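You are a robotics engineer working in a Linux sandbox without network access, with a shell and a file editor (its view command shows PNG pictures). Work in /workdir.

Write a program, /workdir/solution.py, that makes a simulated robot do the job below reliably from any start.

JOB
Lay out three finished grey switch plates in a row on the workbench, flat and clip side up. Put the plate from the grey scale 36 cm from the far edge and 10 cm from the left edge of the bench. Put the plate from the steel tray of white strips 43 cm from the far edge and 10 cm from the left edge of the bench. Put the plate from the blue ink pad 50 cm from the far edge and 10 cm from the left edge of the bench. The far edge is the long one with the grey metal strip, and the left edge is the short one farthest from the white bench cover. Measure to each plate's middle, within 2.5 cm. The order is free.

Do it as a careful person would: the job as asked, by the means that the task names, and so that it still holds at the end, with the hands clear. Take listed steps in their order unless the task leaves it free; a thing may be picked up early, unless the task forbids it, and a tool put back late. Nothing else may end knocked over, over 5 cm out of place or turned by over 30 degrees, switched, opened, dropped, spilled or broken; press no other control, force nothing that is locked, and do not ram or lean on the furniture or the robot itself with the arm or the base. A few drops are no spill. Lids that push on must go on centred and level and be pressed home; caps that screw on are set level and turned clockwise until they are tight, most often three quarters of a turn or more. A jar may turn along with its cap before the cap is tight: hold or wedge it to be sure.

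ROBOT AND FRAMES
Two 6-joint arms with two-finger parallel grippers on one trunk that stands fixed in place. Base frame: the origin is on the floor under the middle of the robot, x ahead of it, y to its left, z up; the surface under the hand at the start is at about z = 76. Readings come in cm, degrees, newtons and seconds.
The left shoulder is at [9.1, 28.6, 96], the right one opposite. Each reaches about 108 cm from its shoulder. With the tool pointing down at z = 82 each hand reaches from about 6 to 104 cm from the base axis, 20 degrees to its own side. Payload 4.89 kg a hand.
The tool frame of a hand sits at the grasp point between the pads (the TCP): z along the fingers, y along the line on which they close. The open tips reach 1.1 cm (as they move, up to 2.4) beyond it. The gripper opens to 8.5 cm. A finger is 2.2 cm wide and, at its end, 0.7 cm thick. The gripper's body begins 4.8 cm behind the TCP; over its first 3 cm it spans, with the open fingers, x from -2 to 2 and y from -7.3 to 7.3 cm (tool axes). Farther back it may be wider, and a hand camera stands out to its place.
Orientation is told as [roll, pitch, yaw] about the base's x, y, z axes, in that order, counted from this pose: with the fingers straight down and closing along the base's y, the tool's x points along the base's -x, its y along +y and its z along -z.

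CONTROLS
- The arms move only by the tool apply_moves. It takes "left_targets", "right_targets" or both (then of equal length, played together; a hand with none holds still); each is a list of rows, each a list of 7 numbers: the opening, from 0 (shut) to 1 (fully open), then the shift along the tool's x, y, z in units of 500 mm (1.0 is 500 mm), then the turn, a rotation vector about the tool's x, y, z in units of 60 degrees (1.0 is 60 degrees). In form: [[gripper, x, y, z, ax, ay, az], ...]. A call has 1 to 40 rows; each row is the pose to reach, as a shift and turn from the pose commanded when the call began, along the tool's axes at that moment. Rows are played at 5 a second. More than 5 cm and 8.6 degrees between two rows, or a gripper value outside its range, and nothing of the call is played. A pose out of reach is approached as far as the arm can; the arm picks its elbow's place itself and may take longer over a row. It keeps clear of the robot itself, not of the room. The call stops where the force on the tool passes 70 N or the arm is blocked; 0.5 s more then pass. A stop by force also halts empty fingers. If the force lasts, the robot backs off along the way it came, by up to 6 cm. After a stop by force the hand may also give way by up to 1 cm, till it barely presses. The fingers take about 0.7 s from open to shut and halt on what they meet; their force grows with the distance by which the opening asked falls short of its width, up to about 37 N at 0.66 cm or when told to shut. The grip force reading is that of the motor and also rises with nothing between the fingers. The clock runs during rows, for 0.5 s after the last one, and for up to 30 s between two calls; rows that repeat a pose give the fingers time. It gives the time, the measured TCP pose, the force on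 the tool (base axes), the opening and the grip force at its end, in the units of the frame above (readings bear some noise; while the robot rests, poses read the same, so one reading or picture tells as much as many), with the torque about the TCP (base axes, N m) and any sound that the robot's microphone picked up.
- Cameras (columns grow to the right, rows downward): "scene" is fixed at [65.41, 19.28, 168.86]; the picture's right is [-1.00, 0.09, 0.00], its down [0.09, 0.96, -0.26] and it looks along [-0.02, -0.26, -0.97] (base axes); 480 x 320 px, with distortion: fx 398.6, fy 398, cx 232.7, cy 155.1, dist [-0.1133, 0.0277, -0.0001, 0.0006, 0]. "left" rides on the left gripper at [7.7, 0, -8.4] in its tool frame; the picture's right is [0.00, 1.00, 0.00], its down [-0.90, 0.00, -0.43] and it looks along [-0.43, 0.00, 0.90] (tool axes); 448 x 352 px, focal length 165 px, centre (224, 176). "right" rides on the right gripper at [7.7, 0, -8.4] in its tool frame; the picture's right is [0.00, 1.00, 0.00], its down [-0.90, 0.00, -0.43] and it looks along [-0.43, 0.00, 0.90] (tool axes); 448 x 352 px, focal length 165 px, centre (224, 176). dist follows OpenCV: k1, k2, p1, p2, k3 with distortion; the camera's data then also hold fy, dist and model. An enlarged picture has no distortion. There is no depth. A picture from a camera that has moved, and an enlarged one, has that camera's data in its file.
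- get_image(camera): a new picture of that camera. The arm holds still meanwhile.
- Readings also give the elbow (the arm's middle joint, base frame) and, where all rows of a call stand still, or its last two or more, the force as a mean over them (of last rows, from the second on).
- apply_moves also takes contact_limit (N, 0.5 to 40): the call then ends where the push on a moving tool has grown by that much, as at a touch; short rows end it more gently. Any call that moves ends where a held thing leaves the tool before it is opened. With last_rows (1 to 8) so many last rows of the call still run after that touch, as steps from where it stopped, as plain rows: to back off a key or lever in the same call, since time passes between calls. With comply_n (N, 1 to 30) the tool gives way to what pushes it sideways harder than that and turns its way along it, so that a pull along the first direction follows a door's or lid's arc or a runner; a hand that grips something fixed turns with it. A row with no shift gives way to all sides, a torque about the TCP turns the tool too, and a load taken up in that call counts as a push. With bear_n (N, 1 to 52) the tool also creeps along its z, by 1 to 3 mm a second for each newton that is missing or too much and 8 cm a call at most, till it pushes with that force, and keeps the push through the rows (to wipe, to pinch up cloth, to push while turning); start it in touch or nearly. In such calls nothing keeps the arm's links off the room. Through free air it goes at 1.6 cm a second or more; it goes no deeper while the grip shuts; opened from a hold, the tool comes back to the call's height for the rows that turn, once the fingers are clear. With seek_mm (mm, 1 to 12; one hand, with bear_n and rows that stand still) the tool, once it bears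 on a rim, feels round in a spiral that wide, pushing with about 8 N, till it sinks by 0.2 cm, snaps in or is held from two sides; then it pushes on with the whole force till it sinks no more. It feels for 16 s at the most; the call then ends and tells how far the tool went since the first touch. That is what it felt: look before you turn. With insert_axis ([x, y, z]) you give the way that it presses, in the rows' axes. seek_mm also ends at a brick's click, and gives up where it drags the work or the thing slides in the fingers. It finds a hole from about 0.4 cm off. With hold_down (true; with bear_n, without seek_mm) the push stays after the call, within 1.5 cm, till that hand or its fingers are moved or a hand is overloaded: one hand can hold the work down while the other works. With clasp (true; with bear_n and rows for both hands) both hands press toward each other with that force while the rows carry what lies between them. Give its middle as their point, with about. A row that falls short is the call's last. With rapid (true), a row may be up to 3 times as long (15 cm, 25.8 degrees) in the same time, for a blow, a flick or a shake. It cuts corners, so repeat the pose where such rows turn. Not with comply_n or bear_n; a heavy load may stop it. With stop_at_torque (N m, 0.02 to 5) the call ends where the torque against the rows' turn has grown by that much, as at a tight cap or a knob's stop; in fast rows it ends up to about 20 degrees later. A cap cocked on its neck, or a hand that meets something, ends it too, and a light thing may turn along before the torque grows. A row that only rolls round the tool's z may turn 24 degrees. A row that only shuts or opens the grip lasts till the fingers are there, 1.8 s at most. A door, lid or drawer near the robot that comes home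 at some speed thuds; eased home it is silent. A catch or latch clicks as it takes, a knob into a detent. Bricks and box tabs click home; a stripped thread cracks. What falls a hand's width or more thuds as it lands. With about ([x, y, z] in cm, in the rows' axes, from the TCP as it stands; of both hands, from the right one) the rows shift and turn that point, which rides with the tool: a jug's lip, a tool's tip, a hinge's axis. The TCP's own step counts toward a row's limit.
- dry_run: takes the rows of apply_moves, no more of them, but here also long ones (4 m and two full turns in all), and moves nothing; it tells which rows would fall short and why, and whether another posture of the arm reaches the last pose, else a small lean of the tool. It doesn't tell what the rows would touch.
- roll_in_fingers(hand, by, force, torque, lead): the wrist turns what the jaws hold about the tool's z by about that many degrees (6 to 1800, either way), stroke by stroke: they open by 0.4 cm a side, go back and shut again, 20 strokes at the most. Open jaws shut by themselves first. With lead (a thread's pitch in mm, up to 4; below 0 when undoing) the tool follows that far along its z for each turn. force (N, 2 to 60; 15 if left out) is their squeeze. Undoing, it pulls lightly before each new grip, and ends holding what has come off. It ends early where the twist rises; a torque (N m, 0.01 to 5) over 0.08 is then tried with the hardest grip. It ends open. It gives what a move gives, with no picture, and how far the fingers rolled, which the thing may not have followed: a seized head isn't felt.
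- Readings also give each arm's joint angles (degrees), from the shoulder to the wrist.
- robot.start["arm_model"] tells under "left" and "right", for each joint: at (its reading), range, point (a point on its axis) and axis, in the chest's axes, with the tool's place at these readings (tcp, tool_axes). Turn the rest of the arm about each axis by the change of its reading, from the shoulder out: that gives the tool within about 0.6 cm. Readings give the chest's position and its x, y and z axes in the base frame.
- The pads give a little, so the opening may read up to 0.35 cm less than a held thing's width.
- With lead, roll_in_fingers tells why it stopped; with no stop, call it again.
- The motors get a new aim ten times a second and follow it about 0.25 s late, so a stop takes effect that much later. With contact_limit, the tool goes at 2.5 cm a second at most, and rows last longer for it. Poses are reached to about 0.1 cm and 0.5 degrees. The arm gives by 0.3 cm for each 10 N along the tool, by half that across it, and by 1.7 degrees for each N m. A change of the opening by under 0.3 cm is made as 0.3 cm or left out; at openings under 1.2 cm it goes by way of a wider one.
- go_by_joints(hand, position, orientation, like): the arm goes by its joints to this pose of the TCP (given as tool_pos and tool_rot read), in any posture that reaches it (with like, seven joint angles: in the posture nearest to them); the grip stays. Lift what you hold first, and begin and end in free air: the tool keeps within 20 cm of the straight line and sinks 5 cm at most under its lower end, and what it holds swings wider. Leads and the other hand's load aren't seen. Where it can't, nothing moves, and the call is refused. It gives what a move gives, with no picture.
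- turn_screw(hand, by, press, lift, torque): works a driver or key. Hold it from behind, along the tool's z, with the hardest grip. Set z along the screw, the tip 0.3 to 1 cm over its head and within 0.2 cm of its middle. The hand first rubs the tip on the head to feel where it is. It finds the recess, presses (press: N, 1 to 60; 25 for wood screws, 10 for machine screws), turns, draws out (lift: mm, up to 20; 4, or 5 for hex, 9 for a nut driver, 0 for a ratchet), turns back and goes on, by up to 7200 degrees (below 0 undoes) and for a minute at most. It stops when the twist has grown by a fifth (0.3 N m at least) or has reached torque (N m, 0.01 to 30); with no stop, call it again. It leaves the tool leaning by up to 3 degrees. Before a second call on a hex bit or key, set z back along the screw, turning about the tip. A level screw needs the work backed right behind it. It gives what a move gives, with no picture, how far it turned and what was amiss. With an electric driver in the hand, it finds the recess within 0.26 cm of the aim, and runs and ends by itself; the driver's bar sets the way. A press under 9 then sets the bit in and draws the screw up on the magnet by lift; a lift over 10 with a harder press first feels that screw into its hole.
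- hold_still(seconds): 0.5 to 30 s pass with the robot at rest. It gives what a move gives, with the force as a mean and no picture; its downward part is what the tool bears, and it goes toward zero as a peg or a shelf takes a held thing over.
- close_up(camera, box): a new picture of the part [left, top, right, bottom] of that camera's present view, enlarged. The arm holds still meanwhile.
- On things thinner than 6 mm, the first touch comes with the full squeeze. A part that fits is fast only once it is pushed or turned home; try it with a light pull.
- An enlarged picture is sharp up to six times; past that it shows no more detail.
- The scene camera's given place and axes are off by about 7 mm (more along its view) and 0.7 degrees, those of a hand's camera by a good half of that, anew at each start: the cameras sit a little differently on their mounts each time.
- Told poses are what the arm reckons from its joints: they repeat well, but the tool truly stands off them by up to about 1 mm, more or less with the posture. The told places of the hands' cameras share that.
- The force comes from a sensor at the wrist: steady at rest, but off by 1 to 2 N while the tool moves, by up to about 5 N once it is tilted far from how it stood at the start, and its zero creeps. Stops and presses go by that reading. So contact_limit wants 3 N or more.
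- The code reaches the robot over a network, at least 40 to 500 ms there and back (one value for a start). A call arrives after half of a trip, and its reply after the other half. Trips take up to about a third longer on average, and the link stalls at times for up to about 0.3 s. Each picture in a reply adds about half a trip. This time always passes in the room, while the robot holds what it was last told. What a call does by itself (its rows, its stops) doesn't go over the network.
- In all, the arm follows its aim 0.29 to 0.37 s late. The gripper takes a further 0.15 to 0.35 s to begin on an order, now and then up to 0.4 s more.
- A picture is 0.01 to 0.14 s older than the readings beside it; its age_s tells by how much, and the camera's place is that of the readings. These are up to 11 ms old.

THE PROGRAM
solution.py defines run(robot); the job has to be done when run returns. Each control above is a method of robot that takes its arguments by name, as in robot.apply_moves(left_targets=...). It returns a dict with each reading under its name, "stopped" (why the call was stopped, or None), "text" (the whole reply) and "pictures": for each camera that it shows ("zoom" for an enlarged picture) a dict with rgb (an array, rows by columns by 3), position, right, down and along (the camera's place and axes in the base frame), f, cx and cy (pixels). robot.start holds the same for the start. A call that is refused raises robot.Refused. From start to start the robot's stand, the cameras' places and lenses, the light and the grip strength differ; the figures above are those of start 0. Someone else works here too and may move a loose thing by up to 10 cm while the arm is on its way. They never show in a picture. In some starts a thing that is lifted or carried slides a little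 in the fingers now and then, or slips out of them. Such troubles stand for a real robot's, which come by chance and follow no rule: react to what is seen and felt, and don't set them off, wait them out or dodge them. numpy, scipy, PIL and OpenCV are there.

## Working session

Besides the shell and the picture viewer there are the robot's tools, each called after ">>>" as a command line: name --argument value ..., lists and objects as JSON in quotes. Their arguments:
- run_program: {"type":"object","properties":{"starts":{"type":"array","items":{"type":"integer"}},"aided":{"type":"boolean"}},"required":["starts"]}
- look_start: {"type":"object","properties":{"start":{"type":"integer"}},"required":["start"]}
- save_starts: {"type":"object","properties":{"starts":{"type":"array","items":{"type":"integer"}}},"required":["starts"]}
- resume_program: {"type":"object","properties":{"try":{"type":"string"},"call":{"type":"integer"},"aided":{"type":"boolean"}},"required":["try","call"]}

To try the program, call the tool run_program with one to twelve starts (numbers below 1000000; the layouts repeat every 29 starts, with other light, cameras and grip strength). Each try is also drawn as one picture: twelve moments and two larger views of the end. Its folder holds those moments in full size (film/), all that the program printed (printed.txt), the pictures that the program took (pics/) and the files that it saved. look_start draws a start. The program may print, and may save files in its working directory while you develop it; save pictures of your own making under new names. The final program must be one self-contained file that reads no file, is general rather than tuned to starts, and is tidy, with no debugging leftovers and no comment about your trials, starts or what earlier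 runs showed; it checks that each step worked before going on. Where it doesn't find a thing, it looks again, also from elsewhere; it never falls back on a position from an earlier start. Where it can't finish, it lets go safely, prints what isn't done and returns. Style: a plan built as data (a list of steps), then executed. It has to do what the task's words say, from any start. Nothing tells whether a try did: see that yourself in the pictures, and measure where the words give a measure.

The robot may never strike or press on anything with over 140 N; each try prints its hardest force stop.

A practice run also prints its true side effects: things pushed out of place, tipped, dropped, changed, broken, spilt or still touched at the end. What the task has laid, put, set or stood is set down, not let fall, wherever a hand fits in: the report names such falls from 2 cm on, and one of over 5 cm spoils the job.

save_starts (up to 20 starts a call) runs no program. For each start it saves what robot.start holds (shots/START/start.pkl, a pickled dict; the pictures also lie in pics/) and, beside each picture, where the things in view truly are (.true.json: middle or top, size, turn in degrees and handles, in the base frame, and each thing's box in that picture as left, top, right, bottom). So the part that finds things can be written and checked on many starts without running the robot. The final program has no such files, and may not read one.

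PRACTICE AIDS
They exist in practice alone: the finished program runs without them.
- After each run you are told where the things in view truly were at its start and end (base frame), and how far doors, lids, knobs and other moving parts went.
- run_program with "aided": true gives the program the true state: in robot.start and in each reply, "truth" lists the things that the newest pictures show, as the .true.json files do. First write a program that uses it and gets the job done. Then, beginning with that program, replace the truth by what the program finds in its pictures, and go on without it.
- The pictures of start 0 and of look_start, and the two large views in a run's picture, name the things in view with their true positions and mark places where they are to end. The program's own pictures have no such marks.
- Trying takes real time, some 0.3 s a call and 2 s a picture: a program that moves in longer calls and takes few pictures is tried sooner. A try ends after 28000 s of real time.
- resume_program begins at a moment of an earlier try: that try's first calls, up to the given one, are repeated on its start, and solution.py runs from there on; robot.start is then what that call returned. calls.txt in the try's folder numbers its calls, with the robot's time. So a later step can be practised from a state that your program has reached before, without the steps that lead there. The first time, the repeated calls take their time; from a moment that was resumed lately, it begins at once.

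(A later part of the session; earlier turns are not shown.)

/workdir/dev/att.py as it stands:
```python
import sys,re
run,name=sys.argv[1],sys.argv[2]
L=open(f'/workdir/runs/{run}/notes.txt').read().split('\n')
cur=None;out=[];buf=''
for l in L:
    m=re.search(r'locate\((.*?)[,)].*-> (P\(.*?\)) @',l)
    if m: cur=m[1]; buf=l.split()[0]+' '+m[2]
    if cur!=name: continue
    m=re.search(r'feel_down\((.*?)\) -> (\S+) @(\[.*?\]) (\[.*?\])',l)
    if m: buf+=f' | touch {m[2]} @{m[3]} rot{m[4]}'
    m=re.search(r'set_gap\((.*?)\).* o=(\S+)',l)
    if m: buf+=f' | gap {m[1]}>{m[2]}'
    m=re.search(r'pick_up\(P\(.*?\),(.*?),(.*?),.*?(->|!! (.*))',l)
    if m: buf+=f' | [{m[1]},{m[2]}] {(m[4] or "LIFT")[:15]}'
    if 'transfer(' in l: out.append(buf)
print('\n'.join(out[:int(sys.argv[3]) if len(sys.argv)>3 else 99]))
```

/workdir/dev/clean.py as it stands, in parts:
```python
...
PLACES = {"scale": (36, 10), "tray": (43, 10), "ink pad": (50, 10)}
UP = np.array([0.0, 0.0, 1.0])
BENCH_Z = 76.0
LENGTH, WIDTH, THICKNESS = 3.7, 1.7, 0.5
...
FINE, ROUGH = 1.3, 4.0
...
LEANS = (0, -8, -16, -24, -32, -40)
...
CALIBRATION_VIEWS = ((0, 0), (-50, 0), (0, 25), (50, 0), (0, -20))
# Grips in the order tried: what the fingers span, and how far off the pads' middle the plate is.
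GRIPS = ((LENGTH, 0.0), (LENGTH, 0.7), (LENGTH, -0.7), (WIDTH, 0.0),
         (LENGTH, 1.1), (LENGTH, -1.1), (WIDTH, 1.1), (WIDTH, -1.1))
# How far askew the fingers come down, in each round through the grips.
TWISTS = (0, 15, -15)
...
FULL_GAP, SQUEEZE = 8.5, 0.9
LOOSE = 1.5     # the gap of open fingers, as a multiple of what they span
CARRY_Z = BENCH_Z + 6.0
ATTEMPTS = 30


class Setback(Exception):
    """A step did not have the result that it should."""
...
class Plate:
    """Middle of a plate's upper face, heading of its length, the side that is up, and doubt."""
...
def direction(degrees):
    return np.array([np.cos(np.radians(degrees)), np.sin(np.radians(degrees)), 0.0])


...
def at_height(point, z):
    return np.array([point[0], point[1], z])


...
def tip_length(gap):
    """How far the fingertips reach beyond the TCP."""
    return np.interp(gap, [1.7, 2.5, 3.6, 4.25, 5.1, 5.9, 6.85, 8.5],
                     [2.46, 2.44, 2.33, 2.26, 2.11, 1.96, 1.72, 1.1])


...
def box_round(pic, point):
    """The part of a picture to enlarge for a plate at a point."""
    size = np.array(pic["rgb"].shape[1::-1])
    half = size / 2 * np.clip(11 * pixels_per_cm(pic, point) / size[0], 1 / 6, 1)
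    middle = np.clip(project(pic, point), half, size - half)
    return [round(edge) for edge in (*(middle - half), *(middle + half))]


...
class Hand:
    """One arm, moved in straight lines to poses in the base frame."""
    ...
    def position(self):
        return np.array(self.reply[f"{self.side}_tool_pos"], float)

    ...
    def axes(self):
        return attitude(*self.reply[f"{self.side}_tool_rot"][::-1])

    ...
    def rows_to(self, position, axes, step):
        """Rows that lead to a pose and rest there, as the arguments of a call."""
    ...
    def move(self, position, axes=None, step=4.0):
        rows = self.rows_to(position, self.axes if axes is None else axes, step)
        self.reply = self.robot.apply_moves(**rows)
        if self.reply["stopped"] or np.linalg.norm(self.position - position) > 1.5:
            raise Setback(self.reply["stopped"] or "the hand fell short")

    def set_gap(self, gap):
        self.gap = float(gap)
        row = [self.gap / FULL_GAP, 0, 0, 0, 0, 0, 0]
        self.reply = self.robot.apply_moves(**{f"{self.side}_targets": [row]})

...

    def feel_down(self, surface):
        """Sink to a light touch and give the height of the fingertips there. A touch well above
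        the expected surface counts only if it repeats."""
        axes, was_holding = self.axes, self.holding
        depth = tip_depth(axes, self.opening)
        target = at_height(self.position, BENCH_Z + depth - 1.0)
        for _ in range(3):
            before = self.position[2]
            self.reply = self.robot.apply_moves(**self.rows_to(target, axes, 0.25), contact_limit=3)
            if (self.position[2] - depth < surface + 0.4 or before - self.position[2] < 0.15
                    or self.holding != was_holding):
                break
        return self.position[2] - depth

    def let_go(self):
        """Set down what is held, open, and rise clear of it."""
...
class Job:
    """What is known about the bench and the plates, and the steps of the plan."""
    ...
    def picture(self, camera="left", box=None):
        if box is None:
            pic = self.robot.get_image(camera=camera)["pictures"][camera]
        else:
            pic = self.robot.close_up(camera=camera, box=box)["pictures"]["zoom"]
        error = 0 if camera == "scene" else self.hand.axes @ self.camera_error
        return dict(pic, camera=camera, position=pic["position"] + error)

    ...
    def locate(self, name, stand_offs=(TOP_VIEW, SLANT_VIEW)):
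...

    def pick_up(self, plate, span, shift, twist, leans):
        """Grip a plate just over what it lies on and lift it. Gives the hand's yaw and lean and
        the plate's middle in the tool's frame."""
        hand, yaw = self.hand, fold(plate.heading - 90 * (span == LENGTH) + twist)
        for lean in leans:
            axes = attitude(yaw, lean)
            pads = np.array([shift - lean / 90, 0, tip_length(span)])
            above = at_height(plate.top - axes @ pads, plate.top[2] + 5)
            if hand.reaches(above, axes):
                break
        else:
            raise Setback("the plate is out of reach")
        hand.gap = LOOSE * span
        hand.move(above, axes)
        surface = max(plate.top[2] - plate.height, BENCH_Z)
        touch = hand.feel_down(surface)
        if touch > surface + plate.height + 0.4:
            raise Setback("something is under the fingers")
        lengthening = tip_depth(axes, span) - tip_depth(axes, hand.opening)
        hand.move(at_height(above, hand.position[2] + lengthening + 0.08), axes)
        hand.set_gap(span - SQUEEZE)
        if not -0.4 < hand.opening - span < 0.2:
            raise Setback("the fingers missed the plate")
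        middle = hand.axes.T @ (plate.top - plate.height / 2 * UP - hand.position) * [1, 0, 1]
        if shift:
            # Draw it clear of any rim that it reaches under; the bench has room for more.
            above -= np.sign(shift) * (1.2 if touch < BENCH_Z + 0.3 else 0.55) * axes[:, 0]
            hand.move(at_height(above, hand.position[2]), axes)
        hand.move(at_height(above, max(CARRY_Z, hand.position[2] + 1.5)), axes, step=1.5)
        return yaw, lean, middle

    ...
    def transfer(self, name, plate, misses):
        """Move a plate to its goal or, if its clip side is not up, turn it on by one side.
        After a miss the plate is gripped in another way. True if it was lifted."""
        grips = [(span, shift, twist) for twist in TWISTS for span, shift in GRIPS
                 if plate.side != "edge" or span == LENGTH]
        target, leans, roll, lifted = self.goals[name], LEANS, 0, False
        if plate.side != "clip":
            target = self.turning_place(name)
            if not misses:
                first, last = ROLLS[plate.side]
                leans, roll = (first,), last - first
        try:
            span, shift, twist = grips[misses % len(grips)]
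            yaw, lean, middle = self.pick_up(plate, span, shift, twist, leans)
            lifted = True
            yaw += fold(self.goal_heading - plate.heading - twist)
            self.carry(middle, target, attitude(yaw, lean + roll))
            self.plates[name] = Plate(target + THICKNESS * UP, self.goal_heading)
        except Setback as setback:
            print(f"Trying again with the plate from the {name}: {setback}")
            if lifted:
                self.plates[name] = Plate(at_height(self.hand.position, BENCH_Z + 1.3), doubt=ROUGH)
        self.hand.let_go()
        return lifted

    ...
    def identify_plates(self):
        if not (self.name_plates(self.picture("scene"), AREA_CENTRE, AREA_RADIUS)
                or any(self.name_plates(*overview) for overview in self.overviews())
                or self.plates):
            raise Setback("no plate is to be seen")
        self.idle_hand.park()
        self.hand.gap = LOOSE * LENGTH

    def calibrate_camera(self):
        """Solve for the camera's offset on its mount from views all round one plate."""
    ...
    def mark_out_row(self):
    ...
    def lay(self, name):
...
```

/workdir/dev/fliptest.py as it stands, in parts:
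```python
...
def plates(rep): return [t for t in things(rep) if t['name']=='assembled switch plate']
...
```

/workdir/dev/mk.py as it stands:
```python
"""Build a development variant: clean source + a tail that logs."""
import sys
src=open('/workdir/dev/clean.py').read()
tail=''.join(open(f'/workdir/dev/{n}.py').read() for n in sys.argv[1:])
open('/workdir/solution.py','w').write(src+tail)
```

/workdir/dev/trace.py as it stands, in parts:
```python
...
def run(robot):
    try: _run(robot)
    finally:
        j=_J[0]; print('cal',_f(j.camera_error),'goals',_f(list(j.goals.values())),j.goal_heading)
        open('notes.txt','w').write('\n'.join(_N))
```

View /workdir/dev/a.png

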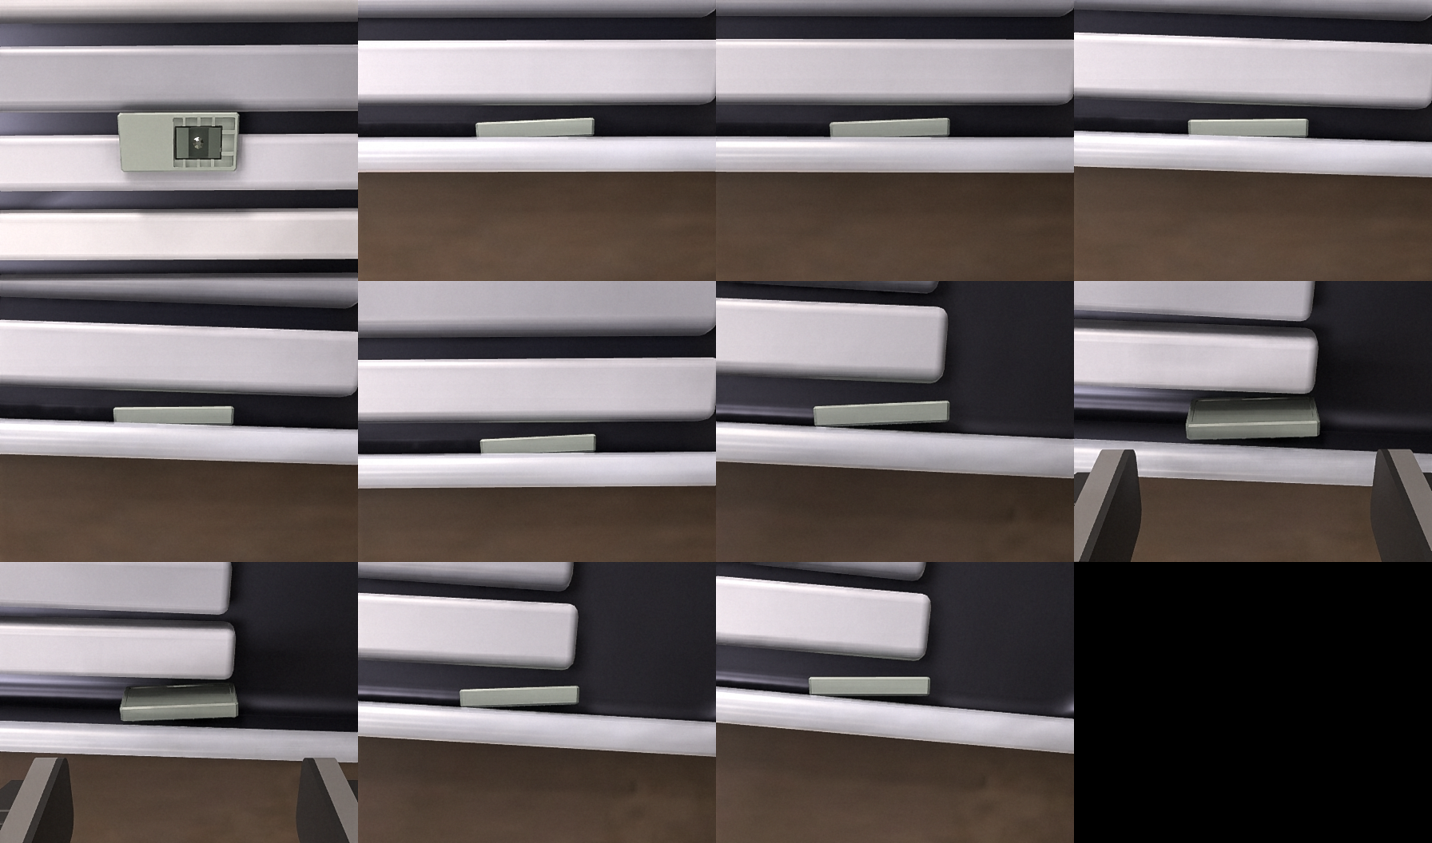

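```bash
cd /workdir && cat > dev/res.py <<'EOF'


def _setup(robot,cal=None,goals=((74,10),(67,10),(60,10)),ink=(69.6,-8,77.9),tray=(50.4,3.2,77.3)):
    j=Job(robot); j.hand.gap=5.55
    j.goals={n:np.array([*g,76.]) for n,g in zip(PLACES,goals)}; j.goal_heading=90.
    j.plates={'ink pad':Plate(np.array(ink,float),doubt=ROUGH)}
    if cal is None: j.calibrate_camera()
    else: j.camera_error=np.array(cal)
    j.plates['scale']=Plate(j.goals['scale']+[0,0,.5]); j.plates['tray']=Plate(np.array(tray,float),doubt=ROUGH)
    return j
def run(robot):
    j=_setup(robot)
    _mv=Hand.move
    p=j.locate('tray'); print(p)
    h=j.hand
    def still(tag):
        r=robot.hold_still(seconds=2); print(tag,r['left_ft_force'],r['left_moment'],r['left_tool_pos'],r['left_opening'])
    def mv(self,*a,**k):
        _mv(self,*a,**k); still('mv'); j.picture()
    Hand.move=mv
    try: print(j.pick_up(p,LENGTH,-1.1,0,LEANS))
    except Setback as e: print(e)
    j.picture('scene')
    j.picture('scene',box_round(j.picture('scene'),np.array([50.,3,78])))
EOF
python3 dev/mk.py res trace
```

```text
(no output)
```

>>> resume_program --try "022_start1212" --call 111

```text
start 1212: the program ran to its end; ended at 164 s after 61 calls; force stops 0; side effects: done tipped; done is still touched; picture: runs/023_start1212/film.png
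truly, at the start (base frame, cm): assembled switch plate middle [91.2, 5.0, 78.0], turned 90.0 degrees; workbench top [80.0, -78.0, 76.0], turned 90.0 degrees; assembled switch plate middle [69.6, -8.0, 77.6], turned 90.0 degrees; assembled switch plate middle [41.0, 0.0, 77.8], turned 90.0 degrees; ink pad middle [66.0, -8.0, 76.8], turned 90.0 degrees; red plastic bag middle [87.9, -32.2, 77.4]; white plastic strip middle [48.8, -2.2, 77.0], turned 180.0 degrees; white plastic strip middle [46.4, -2.5, 77.0], turned 180.0 degrees; small parts tin middle [94.5, -29.9, 76.7], turned 148.0 degrees; white plastic strip middle [44.0, -2.2, 77.0], turned 180.0 degrees; white plastic strip middle [41.6, -2.5, 77.0], turned 180.0 degrees; pliers handle middle [96.0, -37.8, 76.6], turned to 0.0 degrees (shut 0.0, open 17.0); metal scoop middle [40.0, -50.0, 78.1], turned 90.0 degrees; digital scale middle [93.0, 5.0, 76.9], turned 90.0 degrees
truly, at the end (base frame, cm): assembled switch plate middle [73.9, 10.1, 76.2], turned 90.0 degrees; assembled switch plate middle [69.6, -8.0, 77.6], turned 90.0 degrees; assembled switch plate middle [49.8, 3.1, 79.3], turned 92.0 degrees; white plastic strip middle [48.7, -2.2, 77.0], turned -180.0 degrees; white plastic strip middle [46.4, -2.5, 77.0], turned 180.0 degrees; white plastic strip middle [44.0, -2.2, 77.0], turned 180.0 degrees; steel tray middle [41.0, 0.0, 77.2], turned 180.0 degrees; white plastic strip middle [41.6, -2.5, 77.0], turned -180.0 degrees; white plastic strip middle [39.2, -2.2, 77.0], turned 180.0 degrees; white plastic strip middle [36.8, -2.5, 77.0], turned 180.0 degrees; white plastic strip middle [34.4, -2.2, 77.0], turned 180.0 degrees; ink pad middle [66.0, -8.0, 76.8], turned 90.0 degrees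; metal scoop middle [40.0, -50.0, 78.1], turned 90.0 degrees; hand brush middle [37.5, -75.4, 79.9], turned 90.0 degrees; contact clip middle [61.3, -73.0, 76.5], turned -134.0 degrees; contact clip middle [64.2, -70.8, 76.5], turned 171.0 degrees
truly, parts that move: pliers handle turns from 0 (shut) to 17 (open) degrees: 0 at the start, 0 to 0 on the way, 0 at the end
Plate(top=array([50.35294009,  3.08473686, 78.29107953]), heading=90.0, side='edge', doubt=1.3)
mv [0.3, 0.2, -0.2] [-0.05, 0.05, 0.0] [49.29, 3.07, 83.33] 5.6
mv [0.0, 0.2, -0.3] [-0.03, 0.0, -0.01] [49.24, 3.1, 79.92] 5.6
mv [0.7, 0.2, -0.4] [-0.01, 0.11, -0.01] [48.68, 3.1, 79.95] 3.68
mv [0.2, -0.1, -0.4] [0.0, 0.02, -0.02] [48.66, 3.09, 81.99] 3.68
(0.0, 0, array([-1.1172715 , -0.        ,  2.48698304]))
cal [-0.27, -0.06, 0.08] goals ([74.0, 10.0, 76.0],[67.0, 10.0, 76.0],[60.0, 10.0, 76.0]) 90.0
```

```bash
cd /workdir && cp dev/clean.py dev/clean_v3.py && python3 - <<'EOF'
s=open('dev/clean.py').read()
def rep(a,b):
    global s
    assert s.count(a)==1,(s.count(a),a)
    s=s.replace(a,b)
rep('''# Grips in the order tried: what the fingers span, and how far off the pads' middle the plate is.
GRIPS = ((LENGTH, 0.0), (LENGTH, 0.7), (LENGTH, -0.7), (WIDTH, 0.0),
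         (LENGTH, 1.1), (LENGTH, -1.1), (WIDTH, 1.1), (WIDTH, -1.1))
''','''# Grips in the order tried: what the fingers span, and from which side they slide in, if any.
GRIPS = ((LENGTH, 0), (LENGTH, 1), (LENGTH, -1), (WIDTH, 0), (WIDTH, 1), (WIDTH, -1))
# How far off the pads' middle the plate is before and after they slide in.
SLIDE_FROM, SLIDE_TO = 1.7, 0.5
''')
rep('''CARRY_Z = BENCH_Z + 6.0
ATTEMPTS = 30
''','''CARRY_Z = BENCH_Z + 3.6     # of the underside of a carried plate
ATTEMPTS = 24
''')
rep('''    def feel_down(self, surface):''','''    def feel_towards(self, position, axes):
        """Move slowly to a pose, or to a light touch on the way."""
        self.reply = self.robot.apply_moves(**self.rows_to(position, axes, 0.25), contact_limit=3)

    def feel_down(self, surface):''')
rep('''            self.reply = self.robot.apply_moves(**self.rows_to(target, axes, 0.25), contact_limit=3)
''','''            self.feel_towards(target, axes)
''')
rep('''    def pick_up(self, plate, span, shift, twist, leans):''','''    def pick_up(self, plate, span, side, twist, leans):''')
rep('''            pads = np.array([shift - lean / 90, 0, tip_length(span)])''','''            pads = np.array([side * SLIDE_FROM - lean / 90, 0, tip_length(span)])''')
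rep('''        hand.set_gap(span - SQUEEZE)
''','''        inward = -side * direction(yaw)
        if side:
            hand.feel_towards(hand.position + (SLIDE_FROM - SLIDE_TO) * inward, axes)
        hand.set_gap(span - SQUEEZE)
''')
rep('''        if shift:
            # Draw it clear of any rim that it reaches under; the bench has room for more.
            above -= np.sign(shift) * (1.2 if touch < BENCH_Z + 0.3 else 0.55) * axes[:, 0]
            hand.move(at_height(above, hand.position[2]), axes)
        hand.move(at_height(above, max(CARRY_Z, hand.position[2] + 1.5)), axes, step=1.5)
''','''        if side:
            # Draw it clear of any rim that it reaches under; the bench has room for more.
            hand.move(hand.position - (1.2 if touch < BENCH_Z + 0.3 else 0.55) * inward, axes)
        hand.move(hand.position + max(CARRY_Z - min(surface, touch), 1.5) * UP, axes, step=1.5)
''')
rep('''        grips = [(span, shift, twist) for twist in TWISTS for span, shift in GRIPS''','''        grips = [(span, side, twist) for twist in TWISTS for span, side in GRIPS''')
rep('''            span, shift, twist = grips[misses % len(grips)]
            yaw, lean, middle = self.pick_up(plate, span, shift, twist, leans)''','''            span, side, twist = grips[misses % len(grips)]
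            yaw, lean, middle = self.pick_up(plate, span, side, twist, leans)''')
open('dev/clean.py','w').write(s)
EOF
cat > dev/stress.py <<'EOF'


import builtins as _b
print=lambda *a,**k: None
_carry=Job.carry; _tr=Job.transfer; _S={'force':None,'log':[]}
def _t(self,name,plate,misses):
    r=_tr(self,name,plate,misses); _S['log'].append(plate.side[0]+('+' if r else '-')); return r
def _c(self,middle,target,axes):
    f=_S['force']
    if not f or not self.hand.holding: return _carry(self,middle,target,axes)
    origin,d=f; h=self.hand
    h.move(at_height(origin-axes@middle,h.position[2]),axes,step=4)
    if not h.holding: raise Setback('slipped')
    _S['force']=None
    way=at_height(target-origin,0); way/=np.linalg.norm(way)
    n=int(np.ceil(d/2.4)); rows=[]
    for k in range(1,n+3):
        sh=h.axes.T@(way*d*min(k,n+1)/n)/50
        rows.append([(h.gap if k<n else 4.6)/FULL_GAP,*sh.tolist(),0,0,0])
    h.reply=self.robot.apply_moves(left_targets=rows); h.gap=4.6
    raise Setback('forced')
Job.carry=_c; Job.transfer=_t
def run(robot):
    j=Job(robot); j.identify_plates(); j.calibrate_camera(); j.mark_out_row()
    rng=np.random.default_rng(int(abs(robot.start['left_tool_pos'][0])*100)+SEED)
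    origin={}; dead=set()
    for name in PLACES: origin[name]=j.locate(name).top.copy()
    for name in PLACES: j.lay(name)
    for name in ORDER:
        if name in dead: continue
        d=rng.uniform(*RANGE[name]); t0=j.hand.reply['time_s']
        try:
            _S['force']=(origin[name],d); j.transfer(name,j.locate(name),0); _S['force']=None
            _S['log']=[]; j.lay(name); res=''
        except (Setback,robot.Refused) as e:
            res=' FAIL '+str(e)[:30]; dead.add(name); j.hand.let_go()
        _b.print(f"{name[0]}{d:.1f}@{t0:.0f}:{''.join(_S['log'])}{res}",end='; ')
    _b.print()
SEED=1
RANGE={'scale':(7.5,10.5),'tray':(8,11.5),'ink pad':(3.5,7)}
ORDER=['tray','ink pad','tray','scale']*3
EOF
sed -i 's/^    finally:$/    finally:\n        import builtins; print=builtins.print/' dev/trace.py; python3 dev/mk.py stress trace; sed -n '/def pick_up/,/return yaw/p' dev/clean.py
```

```text
    def pick_up(self, plate, span, side, twist, leans):
        """Grip a plate just over what it lies on and lift it. Gives the hand's yaw and lean and
        the plate's middle in the tool's frame."""
        hand, yaw = self.hand, fold(plate.heading - 90 * (span == LENGTH) + twist)
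        for lean in leans:
            axes = attitude(yaw, lean)
            pads = np.array([side * SLIDE_FROM - lean / 90, 0, tip_length(span)])
            above = at_height(plate.top - axes @ pads, plate.top[2] + 5)
            if hand.reaches(above, axes):
                break
        else:
            raise Setback("the plate is out of reach")
        hand.gap = LOOSE * span
        hand.move(above, axes)
        surface = max(plate.top[2] - plate.height, BENCH_Z)
        touch = hand.feel_down(surface)
        if touch > surface + plate.height + 0.4:
            raise Setback("something is under the fingers")
        lengthening = tip_depth(axes, span) - tip_depth(axes, hand.opening)
        hand.move(at_height(above, hand.position[2] + lengthening + 0.08), axes)
        inward = -side * direction(yaw)
        if side:
            hand.feel_towards(hand.position + (SLIDE_FROM - SLIDE_TO) * inward, axes)
        hand.set_gap(span - SQUEEZE)
        if not -0.4 < hand.opening - span < 0.2:
            raise Setback("the fingers missed the plate")
        middle = hand.axes.T @ (plate.top - plate.height / 2 * UP - hand.position) * [1, 0, 1]
        if side:
            # Draw it clear of any rim that it reaches under; the bench has room for more.
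            hand.move(hand.position - (1.2 if touch < BENCH_Z + 0.3 else 0.55) * inward, axes)
        hand.move(hand.position + max(CARRY_Z - min(surface, touch), 1.5) * UP, axes, step=1.5)
        return yaw, lean, middle
```

>>> run_program --starts '[36,37,38,39,40,41]'

```text
start 36: the program ran to its end; ended at 860 s after 815 calls; force stops 0; side effects: none; picture: runs/024_start36/film.png
truly, at the start (base frame, cm): assembled switch plate middle [86.2, 5.0, 78.0], turned 90.0 degrees; assembled switch plate middle [64.6, -8.0, 77.6], turned 90.0 degrees; assembled switch plate middle [36.0, 0.0, 77.8], turned 90.0 degrees; fitted contact clip middle [64.6, -7.4, 77.7], turned 90.0 degrees; ink pad middle [61.0, -8.0, 76.8], turned 90.0 degrees; red plastic bag middle [82.9, -32.2, 77.4]; white plastic strip middle [43.8, -2.2, 77.0], turned 180.0 degrees; small parts tin middle [89.5, -29.9, 76.7], turned 148.0 degrees; white plastic strip middle [41.4, -2.5, 77.0], turned 180.0 degrees; white plastic strip middle [39.0, -2.2, 77.0], turned 180.0 degrees; white plastic strip middle [36.6, -2.5, 77.0], turned 180.0 degrees; pliers handle middle [91.0, -37.8, 76.6], turned to 0.0 degrees (shut 0.0, open 17.0); white plastic strip middle [34.2, -2.2, 77.0], turned 180.0 degrees; fitted contact clip middle [36.0, 0.6, 77.9], turned 90.0 degrees; flat-nose pliers middle [88.8, -42.4, 76.6], turned 91.0 degrees; steel tray middle [36.0, 0.0, 77.2], turned 180.0 degrees
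truly, at the end (base frame, cm): assembled switch plate middle [69.0, 9.8, 76.2], turned 90.0 degrees; workbench top [75.0, -78.0, 76.0], turned 90.0 degrees; assembled switch plate middle [54.9, 9.8, 76.2], turned 90.0 degrees; assembled switch plate middle [61.9, 9.8, 76.2], turned 89.0 degrees; fitted contact clip middle [69.0, 10.4, 76.3], turned 90.0 degrees; digital scale middle [88.0, 5.0, 76.9], turned 90.0 degrees; ink pad middle [61.1, -8.1, 76.8], turned 90.0 degrees; metal scoop middle [35.0, -50.0, 78.1], turned 90.0 degrees; hand brush middle [32.5, -75.4, 79.9], turned 90.0 degrees; white plastic strip middle [43.9, -2.3, 77.0], turned -179.0 degrees; white plastic strip middle [41.8, -2.5, 77.0], turned 180.0 degrees; steel clip dish middle [58.0, -72.5, 76.5], turned 94.0 degrees; white plastic strip middle [39.4, -2.2, 77.0], turned 180.0 degrees; moulded switch plate middle [69.9, -65.5, 76.2], turned -56.0 degrees; red plastic bag middle [82.9, -32.2, 77.4]; steel tray middle [36.5, 0.0, 77.2], turned 180.0 degrees
truly, parts that move: pliers handle turns from 0 (shut) to 17 (open) degrees: 0 at the start, 0 to 0 on the way, 0 at the end; digital scale tare button slides from 0 (shut) to 2 (open) mm: -0 at the start, -0 to -0 on the way, -0 at the end
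t8.0@114:c+; i6.8@157:b+e+; t10.1@229:e-e-e+e+b+; s9.7@353:b+e+; t8.8@422:c+; i4.8@465:c+; t10.5@507:e-e-e+e+; s8.1@633:c+; t9.8@674:c+; i5.5@717:c-c+; t10.1@775:c+; s8.3@818:c+; 
cal [-0.25, 0.39, 0.19] goals ([68.94, 9.79, 76.0],[61.94, 9.85, 76.0],[54.95, 9.91, 76.0]) 89.5

start 37: the program crashed; ended at 1577 s after 1072 calls; force stops 0; side effects: done tipped; picture: runs/024_start37/film.png
truly, at the start (base frame, cm): assembled switch plate middle [91.2, 5.0, 78.0], turned 90.0 degrees; workbench top [80.0, -78.0, 76.0], turned 90.0 degrees; assembled switch plate middle [69.6, -8.0, 77.6], turned 90.0 degrees; assembled switch plate middle [41.0, 0.0, 77.8], turned 90.0 degrees; ink pad middle [66.0, -8.0, 76.8], turned 90.0 degrees; white plastic strip middle [48.8, -2.2, 77.0], turned 180.0 degrees; white plastic strip middle [46.4, -2.5, 77.0], turned 180.0 degrees; white plastic strip middle [44.0, -2.2, 77.0], turned 180.0 degrees; white plastic strip middle [41.6, -2.5, 77.0], turned 180.0 degrees; fitted contact clip middle [41.0, 0.6, 77.9], turned 90.0 degrees; white plastic strip middle [39.2, -2.2, 77.0], turned 180.0 degrees; steel tray middle [41.0, 0.0, 77.2], turned 180.0 degrees; white plastic strip middle [36.8, -2.5, 77.0], turned 180.0 degrees; white plastic strip middle [34.4, -2.2, 77.0], turned 180.0 degrees; red plastic bag middle [87.9, -32.2, 77.4]; small parts tin middle [94.5, -29.9, 76.7], turned 148.0 degrees
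truly, at the end (base frame, cm): assembled switch plate middle [72.5, 9.9, 76.2], turned 90.0 degrees; workbench top [80.0, -78.0, 76.0], turned 90.0 degrees; assembled switch plate middle [59.8, 9.6, 76.2], turned 90.0 degrees; assembled switch plate middle [66.6, 9.8, 76.2], turned 91.0 degrees; fitted contact clip middle [66.6, 10.4, 76.3], turned 91.0 degrees; ink pad middle [66.3, -6.7, 76.8], turned 86.0 degrees; digital scale middle [93.0, 5.0, 76.9], turned 90.0 degrees; metal scoop middle [40.0, -50.0, 78.1], turned 90.0 degrees; white plastic strip middle [48.8, -2.2, 77.0], turned -180.0 degrees; white plastic strip middle [46.4, -2.5, 77.0], turned 180.0 degrees; hand brush middle [37.5, -75.4, 79.9], turned 90.0 degrees; white plastic strip middle [44.0, -2.2, 77.0], turned 180.0 degrees; steel tray middle [41.0, 0.0, 77.2], turned 180.0 degrees; white plastic strip middle [41.6, -2.5, 77.0], turned 180.0 degrees; white plastic strip middle [39.2, -2.2, 77.0], turned 180.0 degrees; white plastic strip middle [36.8, -2.5, 77.0], turned 180.0 degrees
truly, parts that move: digital scale tare button slides from 0 (shut) to 2 (open) mm: -0 at the start, -0 to -0 on the way, -0 at the end; pliers handle turns from 0 (shut) to 17 (open) degrees: 0 at the start, 0 to 0 on the way, 0 at the end
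t10.0@155:c+; i4.8@207:c+; t8.8@262:c+; s7.6@316:c+; t9.8@370:c+; i6.4@422:c-c-c-c+; t9.6@526:c+; s8.2@580:c+; t10.9@632:b-b+b+e+; i6.9@763:c+; t9.2@818:c+; cal [-0.42, -0.16, 0.71] goals ([73.75, 9.8, 76.0],[66.75, 9.71, 76.0],[59.76, 9.62, 76.0]) 90.75
Traceback (most recent call last):
  File "solution.py", line 757, in run
    _S['log']=[]; j.lay(name); res=''
                  ~~~~~^^^^^^
  File "solution.py", line 684, in lay
    raise Setback("it would not come to lie in its place")
<run_path>.Setback: it would not come to lie in its place

During handling of the above exception, another exception occurred:

Traceback (most recent call last):
  File "solution.py", line 792, in run
    try: _run(robot)
         ~~~~^^^^^^^
  File "solution.py", line 759, in run
    res=' FAIL '+str(e)[:30]; dead.add(name); j.hand.let_go()
                                              ~~~~~~~~~~~~~^^
  File "solution.py", line 429, in let_go
    self.move(self.position + 4 * UP)
    ~~~~~~~~~^^^^^^^^^^^^^^^^^^^^^^^^
  File "solution.py", line 779, in w
    try: r=fn(self,*a,**k)
           ~~^^^^^^^^^^^^^
  File "solution.py", line 387, in move
    raise Setback(self.reply["stopped"] or "the hand fell short")
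<run_path>.Setback: the hand fell short

start 38: the program crashed; ended at 1179 s after 886 calls; force stops 0; side effects: done tipped; picture: runs/024_start38/film.png
truly, at the start (base frame, cm): assembled switch plate middle [91.2, 10.0, 78.0], turned 90.0 degrees; workbench top [80.0, -73.0, 76.0], turned 90.0 degrees; assembled switch plate middle [69.6, -3.0, 77.6], turned 90.0 degrees; assembled switch plate middle [41.0, 5.0, 77.8], turned 90.0 degrees; white plastic strip middle [48.8, 2.8, 77.0], turned 180.0 degrees; ink pad middle [66.0, -3.0, 76.8], turned 90.0 degrees; white plastic strip middle [46.4, 2.5, 77.0], turned 180.0 degrees; white plastic strip middle [44.0, 2.8, 77.0], turned 180.0 degrees; white plastic strip middle [41.6, 2.5, 77.0], turned 180.0 degrees; white plastic strip middle [39.2, 2.8, 77.0], turned 180.0 degrees; fitted contact clip middle [41.0, 5.6, 77.9], turned 90.0 degrees; steel tray middle [41.0, 5.0, 77.2], turned 180.0 degrees; white plastic strip middle [36.8, 2.5, 77.0], turned 180.0 degrees; white plastic strip middle [34.4, 2.8, 77.0], turned 180.0 degrees; red plastic bag middle [87.9, -27.2, 77.4]; metal scoop middle [40.0, -45.0, 78.1], turned 90.0 degrees
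truly, at the end (base frame, cm): assembled switch plate middle [73.0, 15.1, 76.2], turned 90.0 degrees; assembled switch plate middle [59.9, 15.1, 76.2], turned 89.0 degrees; assembled switch plate middle [67.0, 15.0, 76.2], turned 89.0 degrees; digital scale middle [93.3, 10.0, 76.9], turned 90.0 degrees; ink pad middle [66.0, -3.0, 76.8], turned 90.0 degrees; digital scale tare button middle [101.9, 15.5, 77.9], slid to -0.0 (shut 0.0, open 0.2); metal scoop middle [40.0, -45.0, 78.1], turned 90.0 degrees; hand brush middle [37.5, -70.4, 79.9], turned 90.0 degrees; white plastic strip middle [48.8, 2.6, 77.0], turned -179.0 degrees; white plastic strip middle [46.6, 2.3, 77.0], turned 180.0 degrees; white plastic strip middle [44.2, 2.7, 77.0], turned 180.0 degrees; steel tray middle [41.2, 4.9, 77.2], turned 180.0 degrees; white plastic strip middle [41.8, 2.4, 77.0], turned 180.0 degrees; steel clip dish middle [63.0, -67.5, 76.5], turned 94.0 degrees; white plastic strip middle [39.4, 2.7, 77.0], turned 180.0 degrees; white plastic strip middle [37.0, 2.4, 77.0], turned 180.0 degrees
truly, parts that move: digital scale tare button slides from 0 (shut) to 2 (open) mm: -0 at the start, -0 to -0 on the way, -0 at the end
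t9.5@133:c+; i5.3@181:c+; t8.1@228:c+; s7.9@276:c+; t8.4@322:c+; i6.1@370:c+; t10.1@417:e-e-e+e+b+e+; cal [-0.78, -0.15, 0.52] goals ([73.97, 15.02, 76.0],[66.97, 15.07, 76.0],[59.97, 15.11, 76.0]) 89.625
Traceback (most recent call last):
  File "solution.py", line 757, in run
    _S['log']=[]; j.lay(name); res=''
                  ~~~~~^^^^^^
  File "solution.py", line 684, in lay
    raise Setback("it would not come to lie in its place")
<run_path>.Setback: it would not come to lie in its place

During handling of the above exception, another exception occurred:

Traceback (most recent call last):
  File "solution.py", line 792, in run
    try: _run(robot)
         ~~~~^^^^^^^
  File "solution.py", line 759, in run
    res=' FAIL '+str(e)[:30]; dead.add(name); j.hand.let_go()
                                              ~~~~~~~~~~~~~^^
  File "solution.py", line 429, in let_go
    self.move(self.position + 4 * UP)
    ~~~~~~~~~^^^^^^^^^^^^^^^^^^^^^^^^
  File "solution.py", line 779, in w
    try: r=fn(self,*a,**k)
           ~~^^^^^^^^^^^^^
  File "solution.py", line 387, in move
    raise Setback(self.reply["stopped"] or "the hand fell short")
<run_path>.Setback: the hand fell short

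start 39: the program ran to its end; ended at 1693 s after 1261 calls; force stops 0; side effects: done tipped; picture: runs/024_start39/film.png
truly, at the start (base frame, cm): assembled switch plate middle [86.2, 5.0, 78.0], turned 90.0 degrees; assembled switch plate middle [64.6, -8.0, 77.6], turned 90.0 degrees; assembled switch plate middle [36.0, 0.0, 77.8], turned 90.0 degrees; ink pad middle [61.0, -8.0, 76.8], turned 90.0 degrees; white plastic strip middle [43.8, -2.2, 77.0], turned 180.0 degrees; white plastic strip middle [41.4, -2.5, 77.0], turned 180.0 degrees; red plastic bag middle [82.9, -32.2, 77.4]; white plastic strip middle [39.0, -2.2, 77.0], turned 180.0 degrees; white plastic strip middle [36.6, -2.5, 77.0], turned 180.0 degrees; white plastic strip middle [34.2, -2.2, 77.0], turned 180.0 degrees; steel tray middle [36.0, 0.0, 77.2], turned 180.0 degrees; white plastic strip middle [31.8, -2.5, 77.0], turned 180.0 degrees; metal scoop middle [35.0, -50.0, 78.1], turned 90.0 degrees; small parts tin middle [89.5, -29.9, 76.7], turned 148.0 degrees; white plastic strip middle [29.4, -2.2, 77.0], turned 180.0 degrees; pliers handle middle [91.0, -37.8, 76.6], turned to 0.0 degrees (shut 0.0, open 17.0)
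truly, at the end (base frame, cm): assembled switch plate middle [68.9, 9.7, 76.2], turned 90.0 degrees; assembled switch plate middle [54.8, 9.8, 76.2], turned 90.0 degrees; assembled switch plate middle [44.9, 2.9, 76.6], turned 91.0 degrees; fitted contact clip middle [68.9, 10.3, 76.3], turned 90.0 degrees; digital scale middle [88.2, 5.0, 76.9], turned 90.0 degrees; digital scale tare button middle [96.8, 10.4, 77.9], slid to -0.0 (shut 0.0, open 0.2); ink pad middle [61.9, -8.4, 76.8], turned 85.0 degrees; metal scoop middle [35.0, -50.0, 78.1], turned 90.0 degrees; hand brush middle [32.5, -75.4, 79.9], turned 90.0 degrees; white plastic strip middle [43.0, -2.3, 77.0], turned -179.0 degrees; white plastic strip middle [41.3, -2.6, 77.0], turned -179.0 degrees; steel clip dish middle [58.0, -72.5, 76.5], turned 94.0 degrees; white plastic strip middle [39.1, -2.2, 77.0], turned 180.0 degrees; moulded switch plate middle [69.9, -65.5, 76.2], turned -56.0 degrees; red plastic bag middle [82.9, -32.2, 77.4]; steel tray middle [36.1, 0.0, 77.2], turned 180.0 degrees
truly, parts that move: pliers handle turns from 0 (shut) to 17 (open) degrees: 0 at the start, 0 to 0 on the way, 0 at the end; digital scale tare button slides from 0 (shut) to 2 (open) mm: -0 at the start, -0 to -0 on the way, -0 at the end
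t9.3@148:c+; i3.9@200:c-c+; t8.4@271:c+; s9.9@323:c-c-c-c-c-c-c-c-c+; t10.6@485:e-e-e+e+b+e+; i4.6@664:c+; t11.2@716:b+e+; s10.0@803:b-b-b+b+e+; t8.6@939:e-e-e+b+e+; i6.3@1087:c-c-c-c+; t11.1@1183:b-b-b-b-b-b-b-b-b-b-b-b-b-b-b-b-b-b-b-b-b-b-b-b- FAIL it would not come to lie in it; s9.1@1544:e-e-e+e+c+; 
cal [0.1, -0.3, 0.41] goals ([68.78, 9.84, 76.0],[61.78, 9.82, 76.0],[54.78, 9.81, 76.0]) 90.125

start 40: the program ran to its end; ended at 990 s after 967 calls; force stops 0; side effects: done tipped; picture: runs/024_start40/film.png
truly, at the start (base frame, cm): assembled switch plate middle [91.2, 5.0, 78.0], turned 90.0 degrees; workbench top [80.0, -78.0, 76.0], turned 90.0 degrees; assembled switch plate middle [69.6, -8.0, 77.6], turned 90.0 degrees; assembled switch plate middle [41.0, 0.0, 77.8], turned 90.0 degrees; ink pad middle [66.0, -8.0, 76.8], turned 90.0 degrees; white plastic strip middle [48.8, -2.2, 77.0], turned 180.0 degrees; white plastic strip middle [46.4, -2.5, 77.0], turned 180.0 degrees; white plastic strip middle [44.0, -2.2, 77.0], turned 180.0 degrees; white plastic strip middle [41.6, -2.5, 77.0], turned 180.0 degrees; fitted contact clip middle [41.0, 0.6, 77.9], turned 90.0 degrees; white plastic strip middle [39.2, -2.2, 77.0], turned 180.0 degrees; red plastic bag middle [87.9, -32.2, 77.4]; steel tray middle [41.0, 0.0, 77.2], turned 180.0 degrees; fitted contact clip middle [91.2, 5.6, 78.1], turned 90.0 degrees; white plastic strip middle [36.8, -2.5, 77.0], turned 180.0 degrees; digital scale middle [93.0, 5.0, 76.9], turned 90.0 degrees
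truly, at the end (base frame, cm): assembled switch plate middle [66.4, 10.8, 76.7], turned -137.0 degrees; workbench top [80.0, -78.0, 76.0], turned 90.0 degrees; assembled switch plate middle [59.7, 10.0, 76.2], turned 90.0 degrees; assembled switch plate middle [67.3, 12.5, 76.2], turned 82.0 degrees; fitted contact clip middle [67.4, 13.2, 76.3], turned 82.0 degrees; fitted contact clip middle [59.7, 10.6, 76.3], turned 90.0 degrees; ink pad middle [66.1, -7.5, 76.8], turned 90.0 degrees; white plastic strip middle [48.7, -2.2, 77.0], turned -179.0 degrees; white plastic strip middle [46.6, -2.5, 77.0], turned 180.0 degrees; digital scale middle [93.0, 5.0, 76.9], turned 90.0 degrees; white plastic strip middle [44.2, -2.2, 77.0], turned 180.0 degrees; metal scoop middle [40.0, -50.0, 78.1], turned 90.0 degrees; steel tray middle [41.2, 0.0, 77.2], turned 180.0 degrees; white plastic strip middle [41.8, -2.5, 77.0], turned 180.0 degrees; white plastic strip middle [39.4, -2.2, 77.0], turned 180.0 degrees; hand brush middle [37.5, -75.4, 79.9], turned 90.0 degrees
truly, parts that move: digital scale tare button slides from 0 (shut) to 2 (open) mm: -0 at the start, -0 to -0 on the way, -0 at the end
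t8.2@122:c+; i6.1@167:c-c-c-c+; t10.8@251:e-e-e+e+; s9.5@354:b+b+b+b+b+b+b+b+b+b+b+b+b+b+ FAIL the plate is nowhere to be see; t10.2@761:c-c-c- FAIL the plate is nowhere to be see; i6.0@901:c+; i6.0@946:c+; 
cal [-0.13, -0.36, -0.07] goals ([73.78, 9.96, 76.0],[66.78, 10.02, 76.0],[59.78, 10.08, 76.0]) 89.5

start 41: the program ran to its end; ended at 905 s after 754 calls; force stops 0; side effects: none; picture: runs/024_start41/film.png
truly, at the start (base frame, cm): assembled switch plate middle [91.2, 10.0, 78.0], turned 90.0 degrees; workbench top [80.0, -73.0, 76.0], turned 90.0 degrees; assembled switch plate middle [69.6, -3.0, 77.6], turned 90.0 degrees; assembled switch plate middle [41.0, 5.0, 77.8], turned 90.0 degrees; white plastic strip middle [48.8, 2.8, 77.0], turned 180.0 degrees; ink pad middle [66.0, -3.0, 76.8], turned 90.0 degrees; white plastic strip middle [46.4, 2.5, 77.0], turned 180.0 degrees; white plastic strip middle [44.0, 2.8, 77.0], turned 180.0 degrees; white plastic strip middle [41.6, 2.5, 77.0], turned 180.0 degrees; white plastic strip middle [39.2, 2.8, 77.0], turned 180.0 degrees; fitted contact clip middle [41.0, 5.6, 77.9], turned 90.0 degrees; white plastic strip middle [36.8, 2.5, 77.0], turned 180.0 degrees; steel tray middle [41.0, 5.0, 77.2], turned 180.0 degrees; white plastic strip middle [34.4, 2.8, 77.0], turned 180.0 degrees; metal scoop middle [40.0, -45.0, 78.1], turned 90.0 degrees; digital scale middle [93.0, 10.0, 76.9], turned 90.0 degrees
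truly, at the end (base frame, cm): assembled switch plate middle [73.9, 14.9, 76.2], turned 89.0 degrees; assembled switch plate middle [60.0, 15.1, 76.2], turned -89.0 degrees; assembled switch plate middle [67.1, 15.0, 76.2], turned 89.0 degrees; fitted contact clip middle [73.9, 15.5, 76.3], turned 89.0 degrees; digital scale middle [93.0, 10.0, 76.9], turned 90.0 degrees; digital scale tare button middle [101.6, 15.5, 77.9], slid to -0.0 (shut 0.0, open 0.2); ink pad middle [66.1, -3.3, 76.8], turned 90.0 degrees; metal scoop middle [40.0, -45.0, 78.1], turned 90.0 degrees; hand brush middle [37.5, -70.4, 79.9], turned 90.0 degrees; white plastic strip middle [49.0, 2.6, 77.0], turned -180.0 degrees; white plastic strip middle [46.8, 2.4, 77.0], turned 179.0 degrees; steel clip dish middle [63.0, -67.5, 76.5], turned 94.0 degrees; white plastic strip middle [44.4, 2.7, 77.0], turned 179.0 degrees; steel tray middle [41.5, 4.9, 77.2], turned 179.0 degrees; white plastic strip middle [42.0, 2.4, 77.0], turned 179.0 degrees; red plastic bag middle [87.9, -27.2, 77.4]
truly, parts that move: digital scale tare button slides from 0 (shut) to 2 (open) mm: -0 at the start, -0 to -0 on the way, -0 at the end
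t9.8@126:e-e-e+e+b+e+; i4.7@285:c+; t8.3@331:c+; s8.2@378:c+; t8.2@420:c+; i3.6@467:c+; t10.9@512:c+; s7.6@559:c+; t9.8@605:e-e-e+e+b+; i6.7@738:b+e+; t11.3@813:c+; s8.4@859:c+; 
cal [-0.49, -0.23, 0.52] goals ([73.82, 14.95, 76.0],[66.82, 15.0, 76.0],[59.82, 15.04, 76.0]) 89.625
```

```bash
cd /workdir; for r in 37 38 40; do echo == $r; python3 dev/att.py 024_start$r scale | awk -v r=$r '{t=$1+0; if ((r==37&&t>860)||(r==38&&t>570)||(r==40&&t>350)) print}' | head -7 | cut -c1-330; done; grep -n "!!" runs/024_start37/notes.txt | tail -4 | cut -c1-250
```

```text
== 37
874.6 P([73.75, 9.84, 76.39],91,clip) | touch 75.86 @[73.74, 9.8, 77.88] rot[-0.1, 0.0, 1.2] | gap 2.80>3.67 | [3.70,0] LIFT | gap 5.55>5.59
902.7 P([77.88, 9.18, 76.4],33,back) | touch 75.90 @[77.4, 9.97, 78.2] rot[0.2, -30.1, -56.9] | gap 2.80>3.67 | [3.70,0] LIFT | touch 76.19 @[76.31, 9.82, 78.71] rot[-10.1, 33.1, -18.7] | gap 5.50>5.52
931.3 P([73.76, 10.45, 76.43],72,back) | touch 75.89 @[72.92, 10.72, 78.21] rot[0.1, -29.9, -18.1] | gap 2.80>3.67 | [3.70,0] LIFT | touch 75.95 @[75.23, 10.14, 78.46] rot[-3.1, 37.7, -4.7] | gap 5.50>5.52
956.5 P([73.14, 10.13, 76.4],89,back) | touch 75.85 @[72.27, 10.13, 78.16] rot[-0.2, -29.6, -1.2] | gap 2.80>3.67 | [3.70,0] LIFT | touch 75.88 @[75.06, 10.0, 78.38] rot[-0.8, 38.3, -0.3] | gap 5.50>5.52
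985.6 P([72.91, 9.93, 76.42],90,back) | touch 75.87 @[72.03, 9.93, 78.18] rot[-0.1, -29.9, -0.2] | gap 2.80>3.67 | [3.70,0] LIFT | touch 75.91 @[75.12, 9.91, 78.42] rot[-0.1, 38.0, 0.3] | gap 5.50>5.52
1011.0 P([73.0, 9.83, 76.41],91,back) | touch 75.87 @[72.07, 9.76, 78.18] rot[0.0, -29.9, 1.1] | gap 2.80>3.67 | [3.70,0] LIFT | touch 75.87 @[75.08, 9.88, 78.37] rot[-0.2, 37.9, 1.0] | gap 5.50>5.47
1039.9 P([72.94, 9.8, 76.45],90,back) | touch 75.88 @[72.07, 9.8, 78.2] rot[0.2, -30.0, 0.1] | gap 2.80>3.72 | [3.70,0] LIFT | touch 75.91 @[75.04, 9.88, 78.41] rot[-0.4, 38.2, 0.3] | gap 5.55>5.59
== 38
582.6 P([73.92, 14.99, 76.57],90,clip) | touch 75.97 @[73.92, 14.95, 78.01] rot[0.3, -0.1, 0.1] | gap 2.80>3.72 | [3.70,0] LIFT | gap 5.55>5.6
607.4 P([81.45, 12.35, 77.79],99,edge) | touch 77.49 @[81.03, 12.3, 79.72] rot[0.2, -14.9, 8.8] | gap 2.80>2.8 | [3.70,0] the fingers mis | gap 4.20>4.2
623.6 P([81.45, 12.32, 77.78],100,edge) | touch 77.74 @[83.12, 12.63, 79.76] rot[-0.1, 0.1, 9.4] | gap 2.80>2.8 | [3.70,1] the fingers mis | gap 4.20>4.2
641.8 P([81.47, 12.31, 77.78],99,edge) | touch 75.95 @[79.78, 12.03, 77.97] rot[0.0, 0.0, 9.5] | gap 2.80>3.68 | [3.70,-1] LIFT | touch 76.01 @[72.99, 15.02, 78.33] rot[-0.3, 0.1, -0.7] | gap 5.52>5.48
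669.3 P([74.05, 14.96, 77.66],90,edge) | touch 75.98 @[73.64, 14.98, 78.23] rot[-0.1, -15.0, 0.2] | gap 2.80>3.72 | [3.70,0] LIFT | touch 75.98 @[74.98, 14.97, 78.51] rot[0.0, 34.9, -0.4] | gap 5.55>5.6
692.4 P([74.72, 14.85, 76.57],88,back) | touch 75.95 @[73.84, 14.82, 78.25] rot[0.1, -30.0, -1.9] | gap 2.80>3.68 | [3.70,0] LIFT | touch 75.98 @[75.68, 15.05, 78.46] rot[-0.5, 40.3, -1.1] | gap 5.52>5.52
715.8 P([73.3, 15.03, 76.53],90,back) | touch 75.96 @[72.38, 15.08, 78.27] rot[0.0, -30.2, 0.0] | gap 2.80>3.68 | [3.70,0] LIFT | touch 75.99 @[75.59, 15.03, 78.46] rot[-0.1, 40.9, -0.2] | gap 5.52>5.48
== 40
356.2 P([73.73, 9.97, 76.55],89,clip) | touch 75.98 @[73.76, 9.88, 78.0] rot[0.2, -0.3, -1.0] | gap 2.80>3.72 | [3.70,0] LIFT | gap 5.55>5.61
377.6 P([79.52, 6.75, 76.57],112,back) | touch 76.00 @[78.73, 6.36, 78.29] rot[0.1, -30.0, 22.7] | gap 2.80>3.69 | [3.70,0] LIFT | touch 76.23 @[76.48, 9.1, 78.77] rot[3.6, 33.5, 7.1] | gap 5.54>5.61
402.4 P([74.83, 8.87, 76.55],98,back) | touch 75.99 @[73.95, 8.76, 78.28] rot[0.1, -30.0, 8.0] | gap 2.80>3.69 | [3.70,0] LIFT | touch 76.08 @[75.51, 9.7, 78.6] rot[1.1, 36.4, 1.5] | gap 5.54>5.61
424.6 P([73.26, 9.64, 76.58],93,back) | touch 75.99 @[72.43, 9.6, 78.28] rot[-0.1, -30.3, 2.8] | gap 2.80>3.69 | [3.70,0] LIFT | touch 76.15 @[75.11, 10.02, 78.66] rot[0.2, 37.8, 0.3] | gap 5.54>5.61
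448.1 P([72.86, 9.94, 76.56],90,back) | touch 76.01 @[71.97, 9.86, 78.3] rot[-0.1, -30.2, 0.4] | gap 2.80>3.72 | [3.70,0] LIFT | touch 76.02 @[75.08, 9.99, 78.52] rot[-0.3, 37.9, -0.4] | gap 5.55>5.61
471.7 P([72.91, 9.93, 76.57],90,back) | touch 75.99 @[71.98, 9.96, 78.28] rot[0.0, -29.9, -0.3] | gap 2.80>3.69 | [3.70,0] LIFT | touch 76.00 @[75.03, 9.98, 78.51] rot[0.4, 37.9, -0.3] | gap 5.54>5.61
496.1 P([72.84, 9.95, 76.55],90,back) | touch 76.01 @[71.91, 9.94, 78.3] rot[-0.3, -30.0, 0.5] | gap 2.80>3.69 | [3.70,0] LIFT | touch 76.25 @[74.93, 10.03, 78.75] rot[-0.1, 38.0, -0.1] | gap 5.54>5.61
285:pick_up(P([65.2, 0.03, 76.49],77,clip),3.70,1,0,(0,-8,-16,-24,-32,-40)) !! something is under the fingers
296:pick_up(P([65.19, 0.13, 76.56],79,clip),3.70,-1,0,(0,-8,-16,-24,-32,-40)) !! the fingers missed the plate
411:pick_up(P([52.32, 3.8, 76.43],81,back),3.70,0,0,(-30)) !! something is under the fingers
927:move([74.77, 10.01, 86.57]) !! the hand fell short
```

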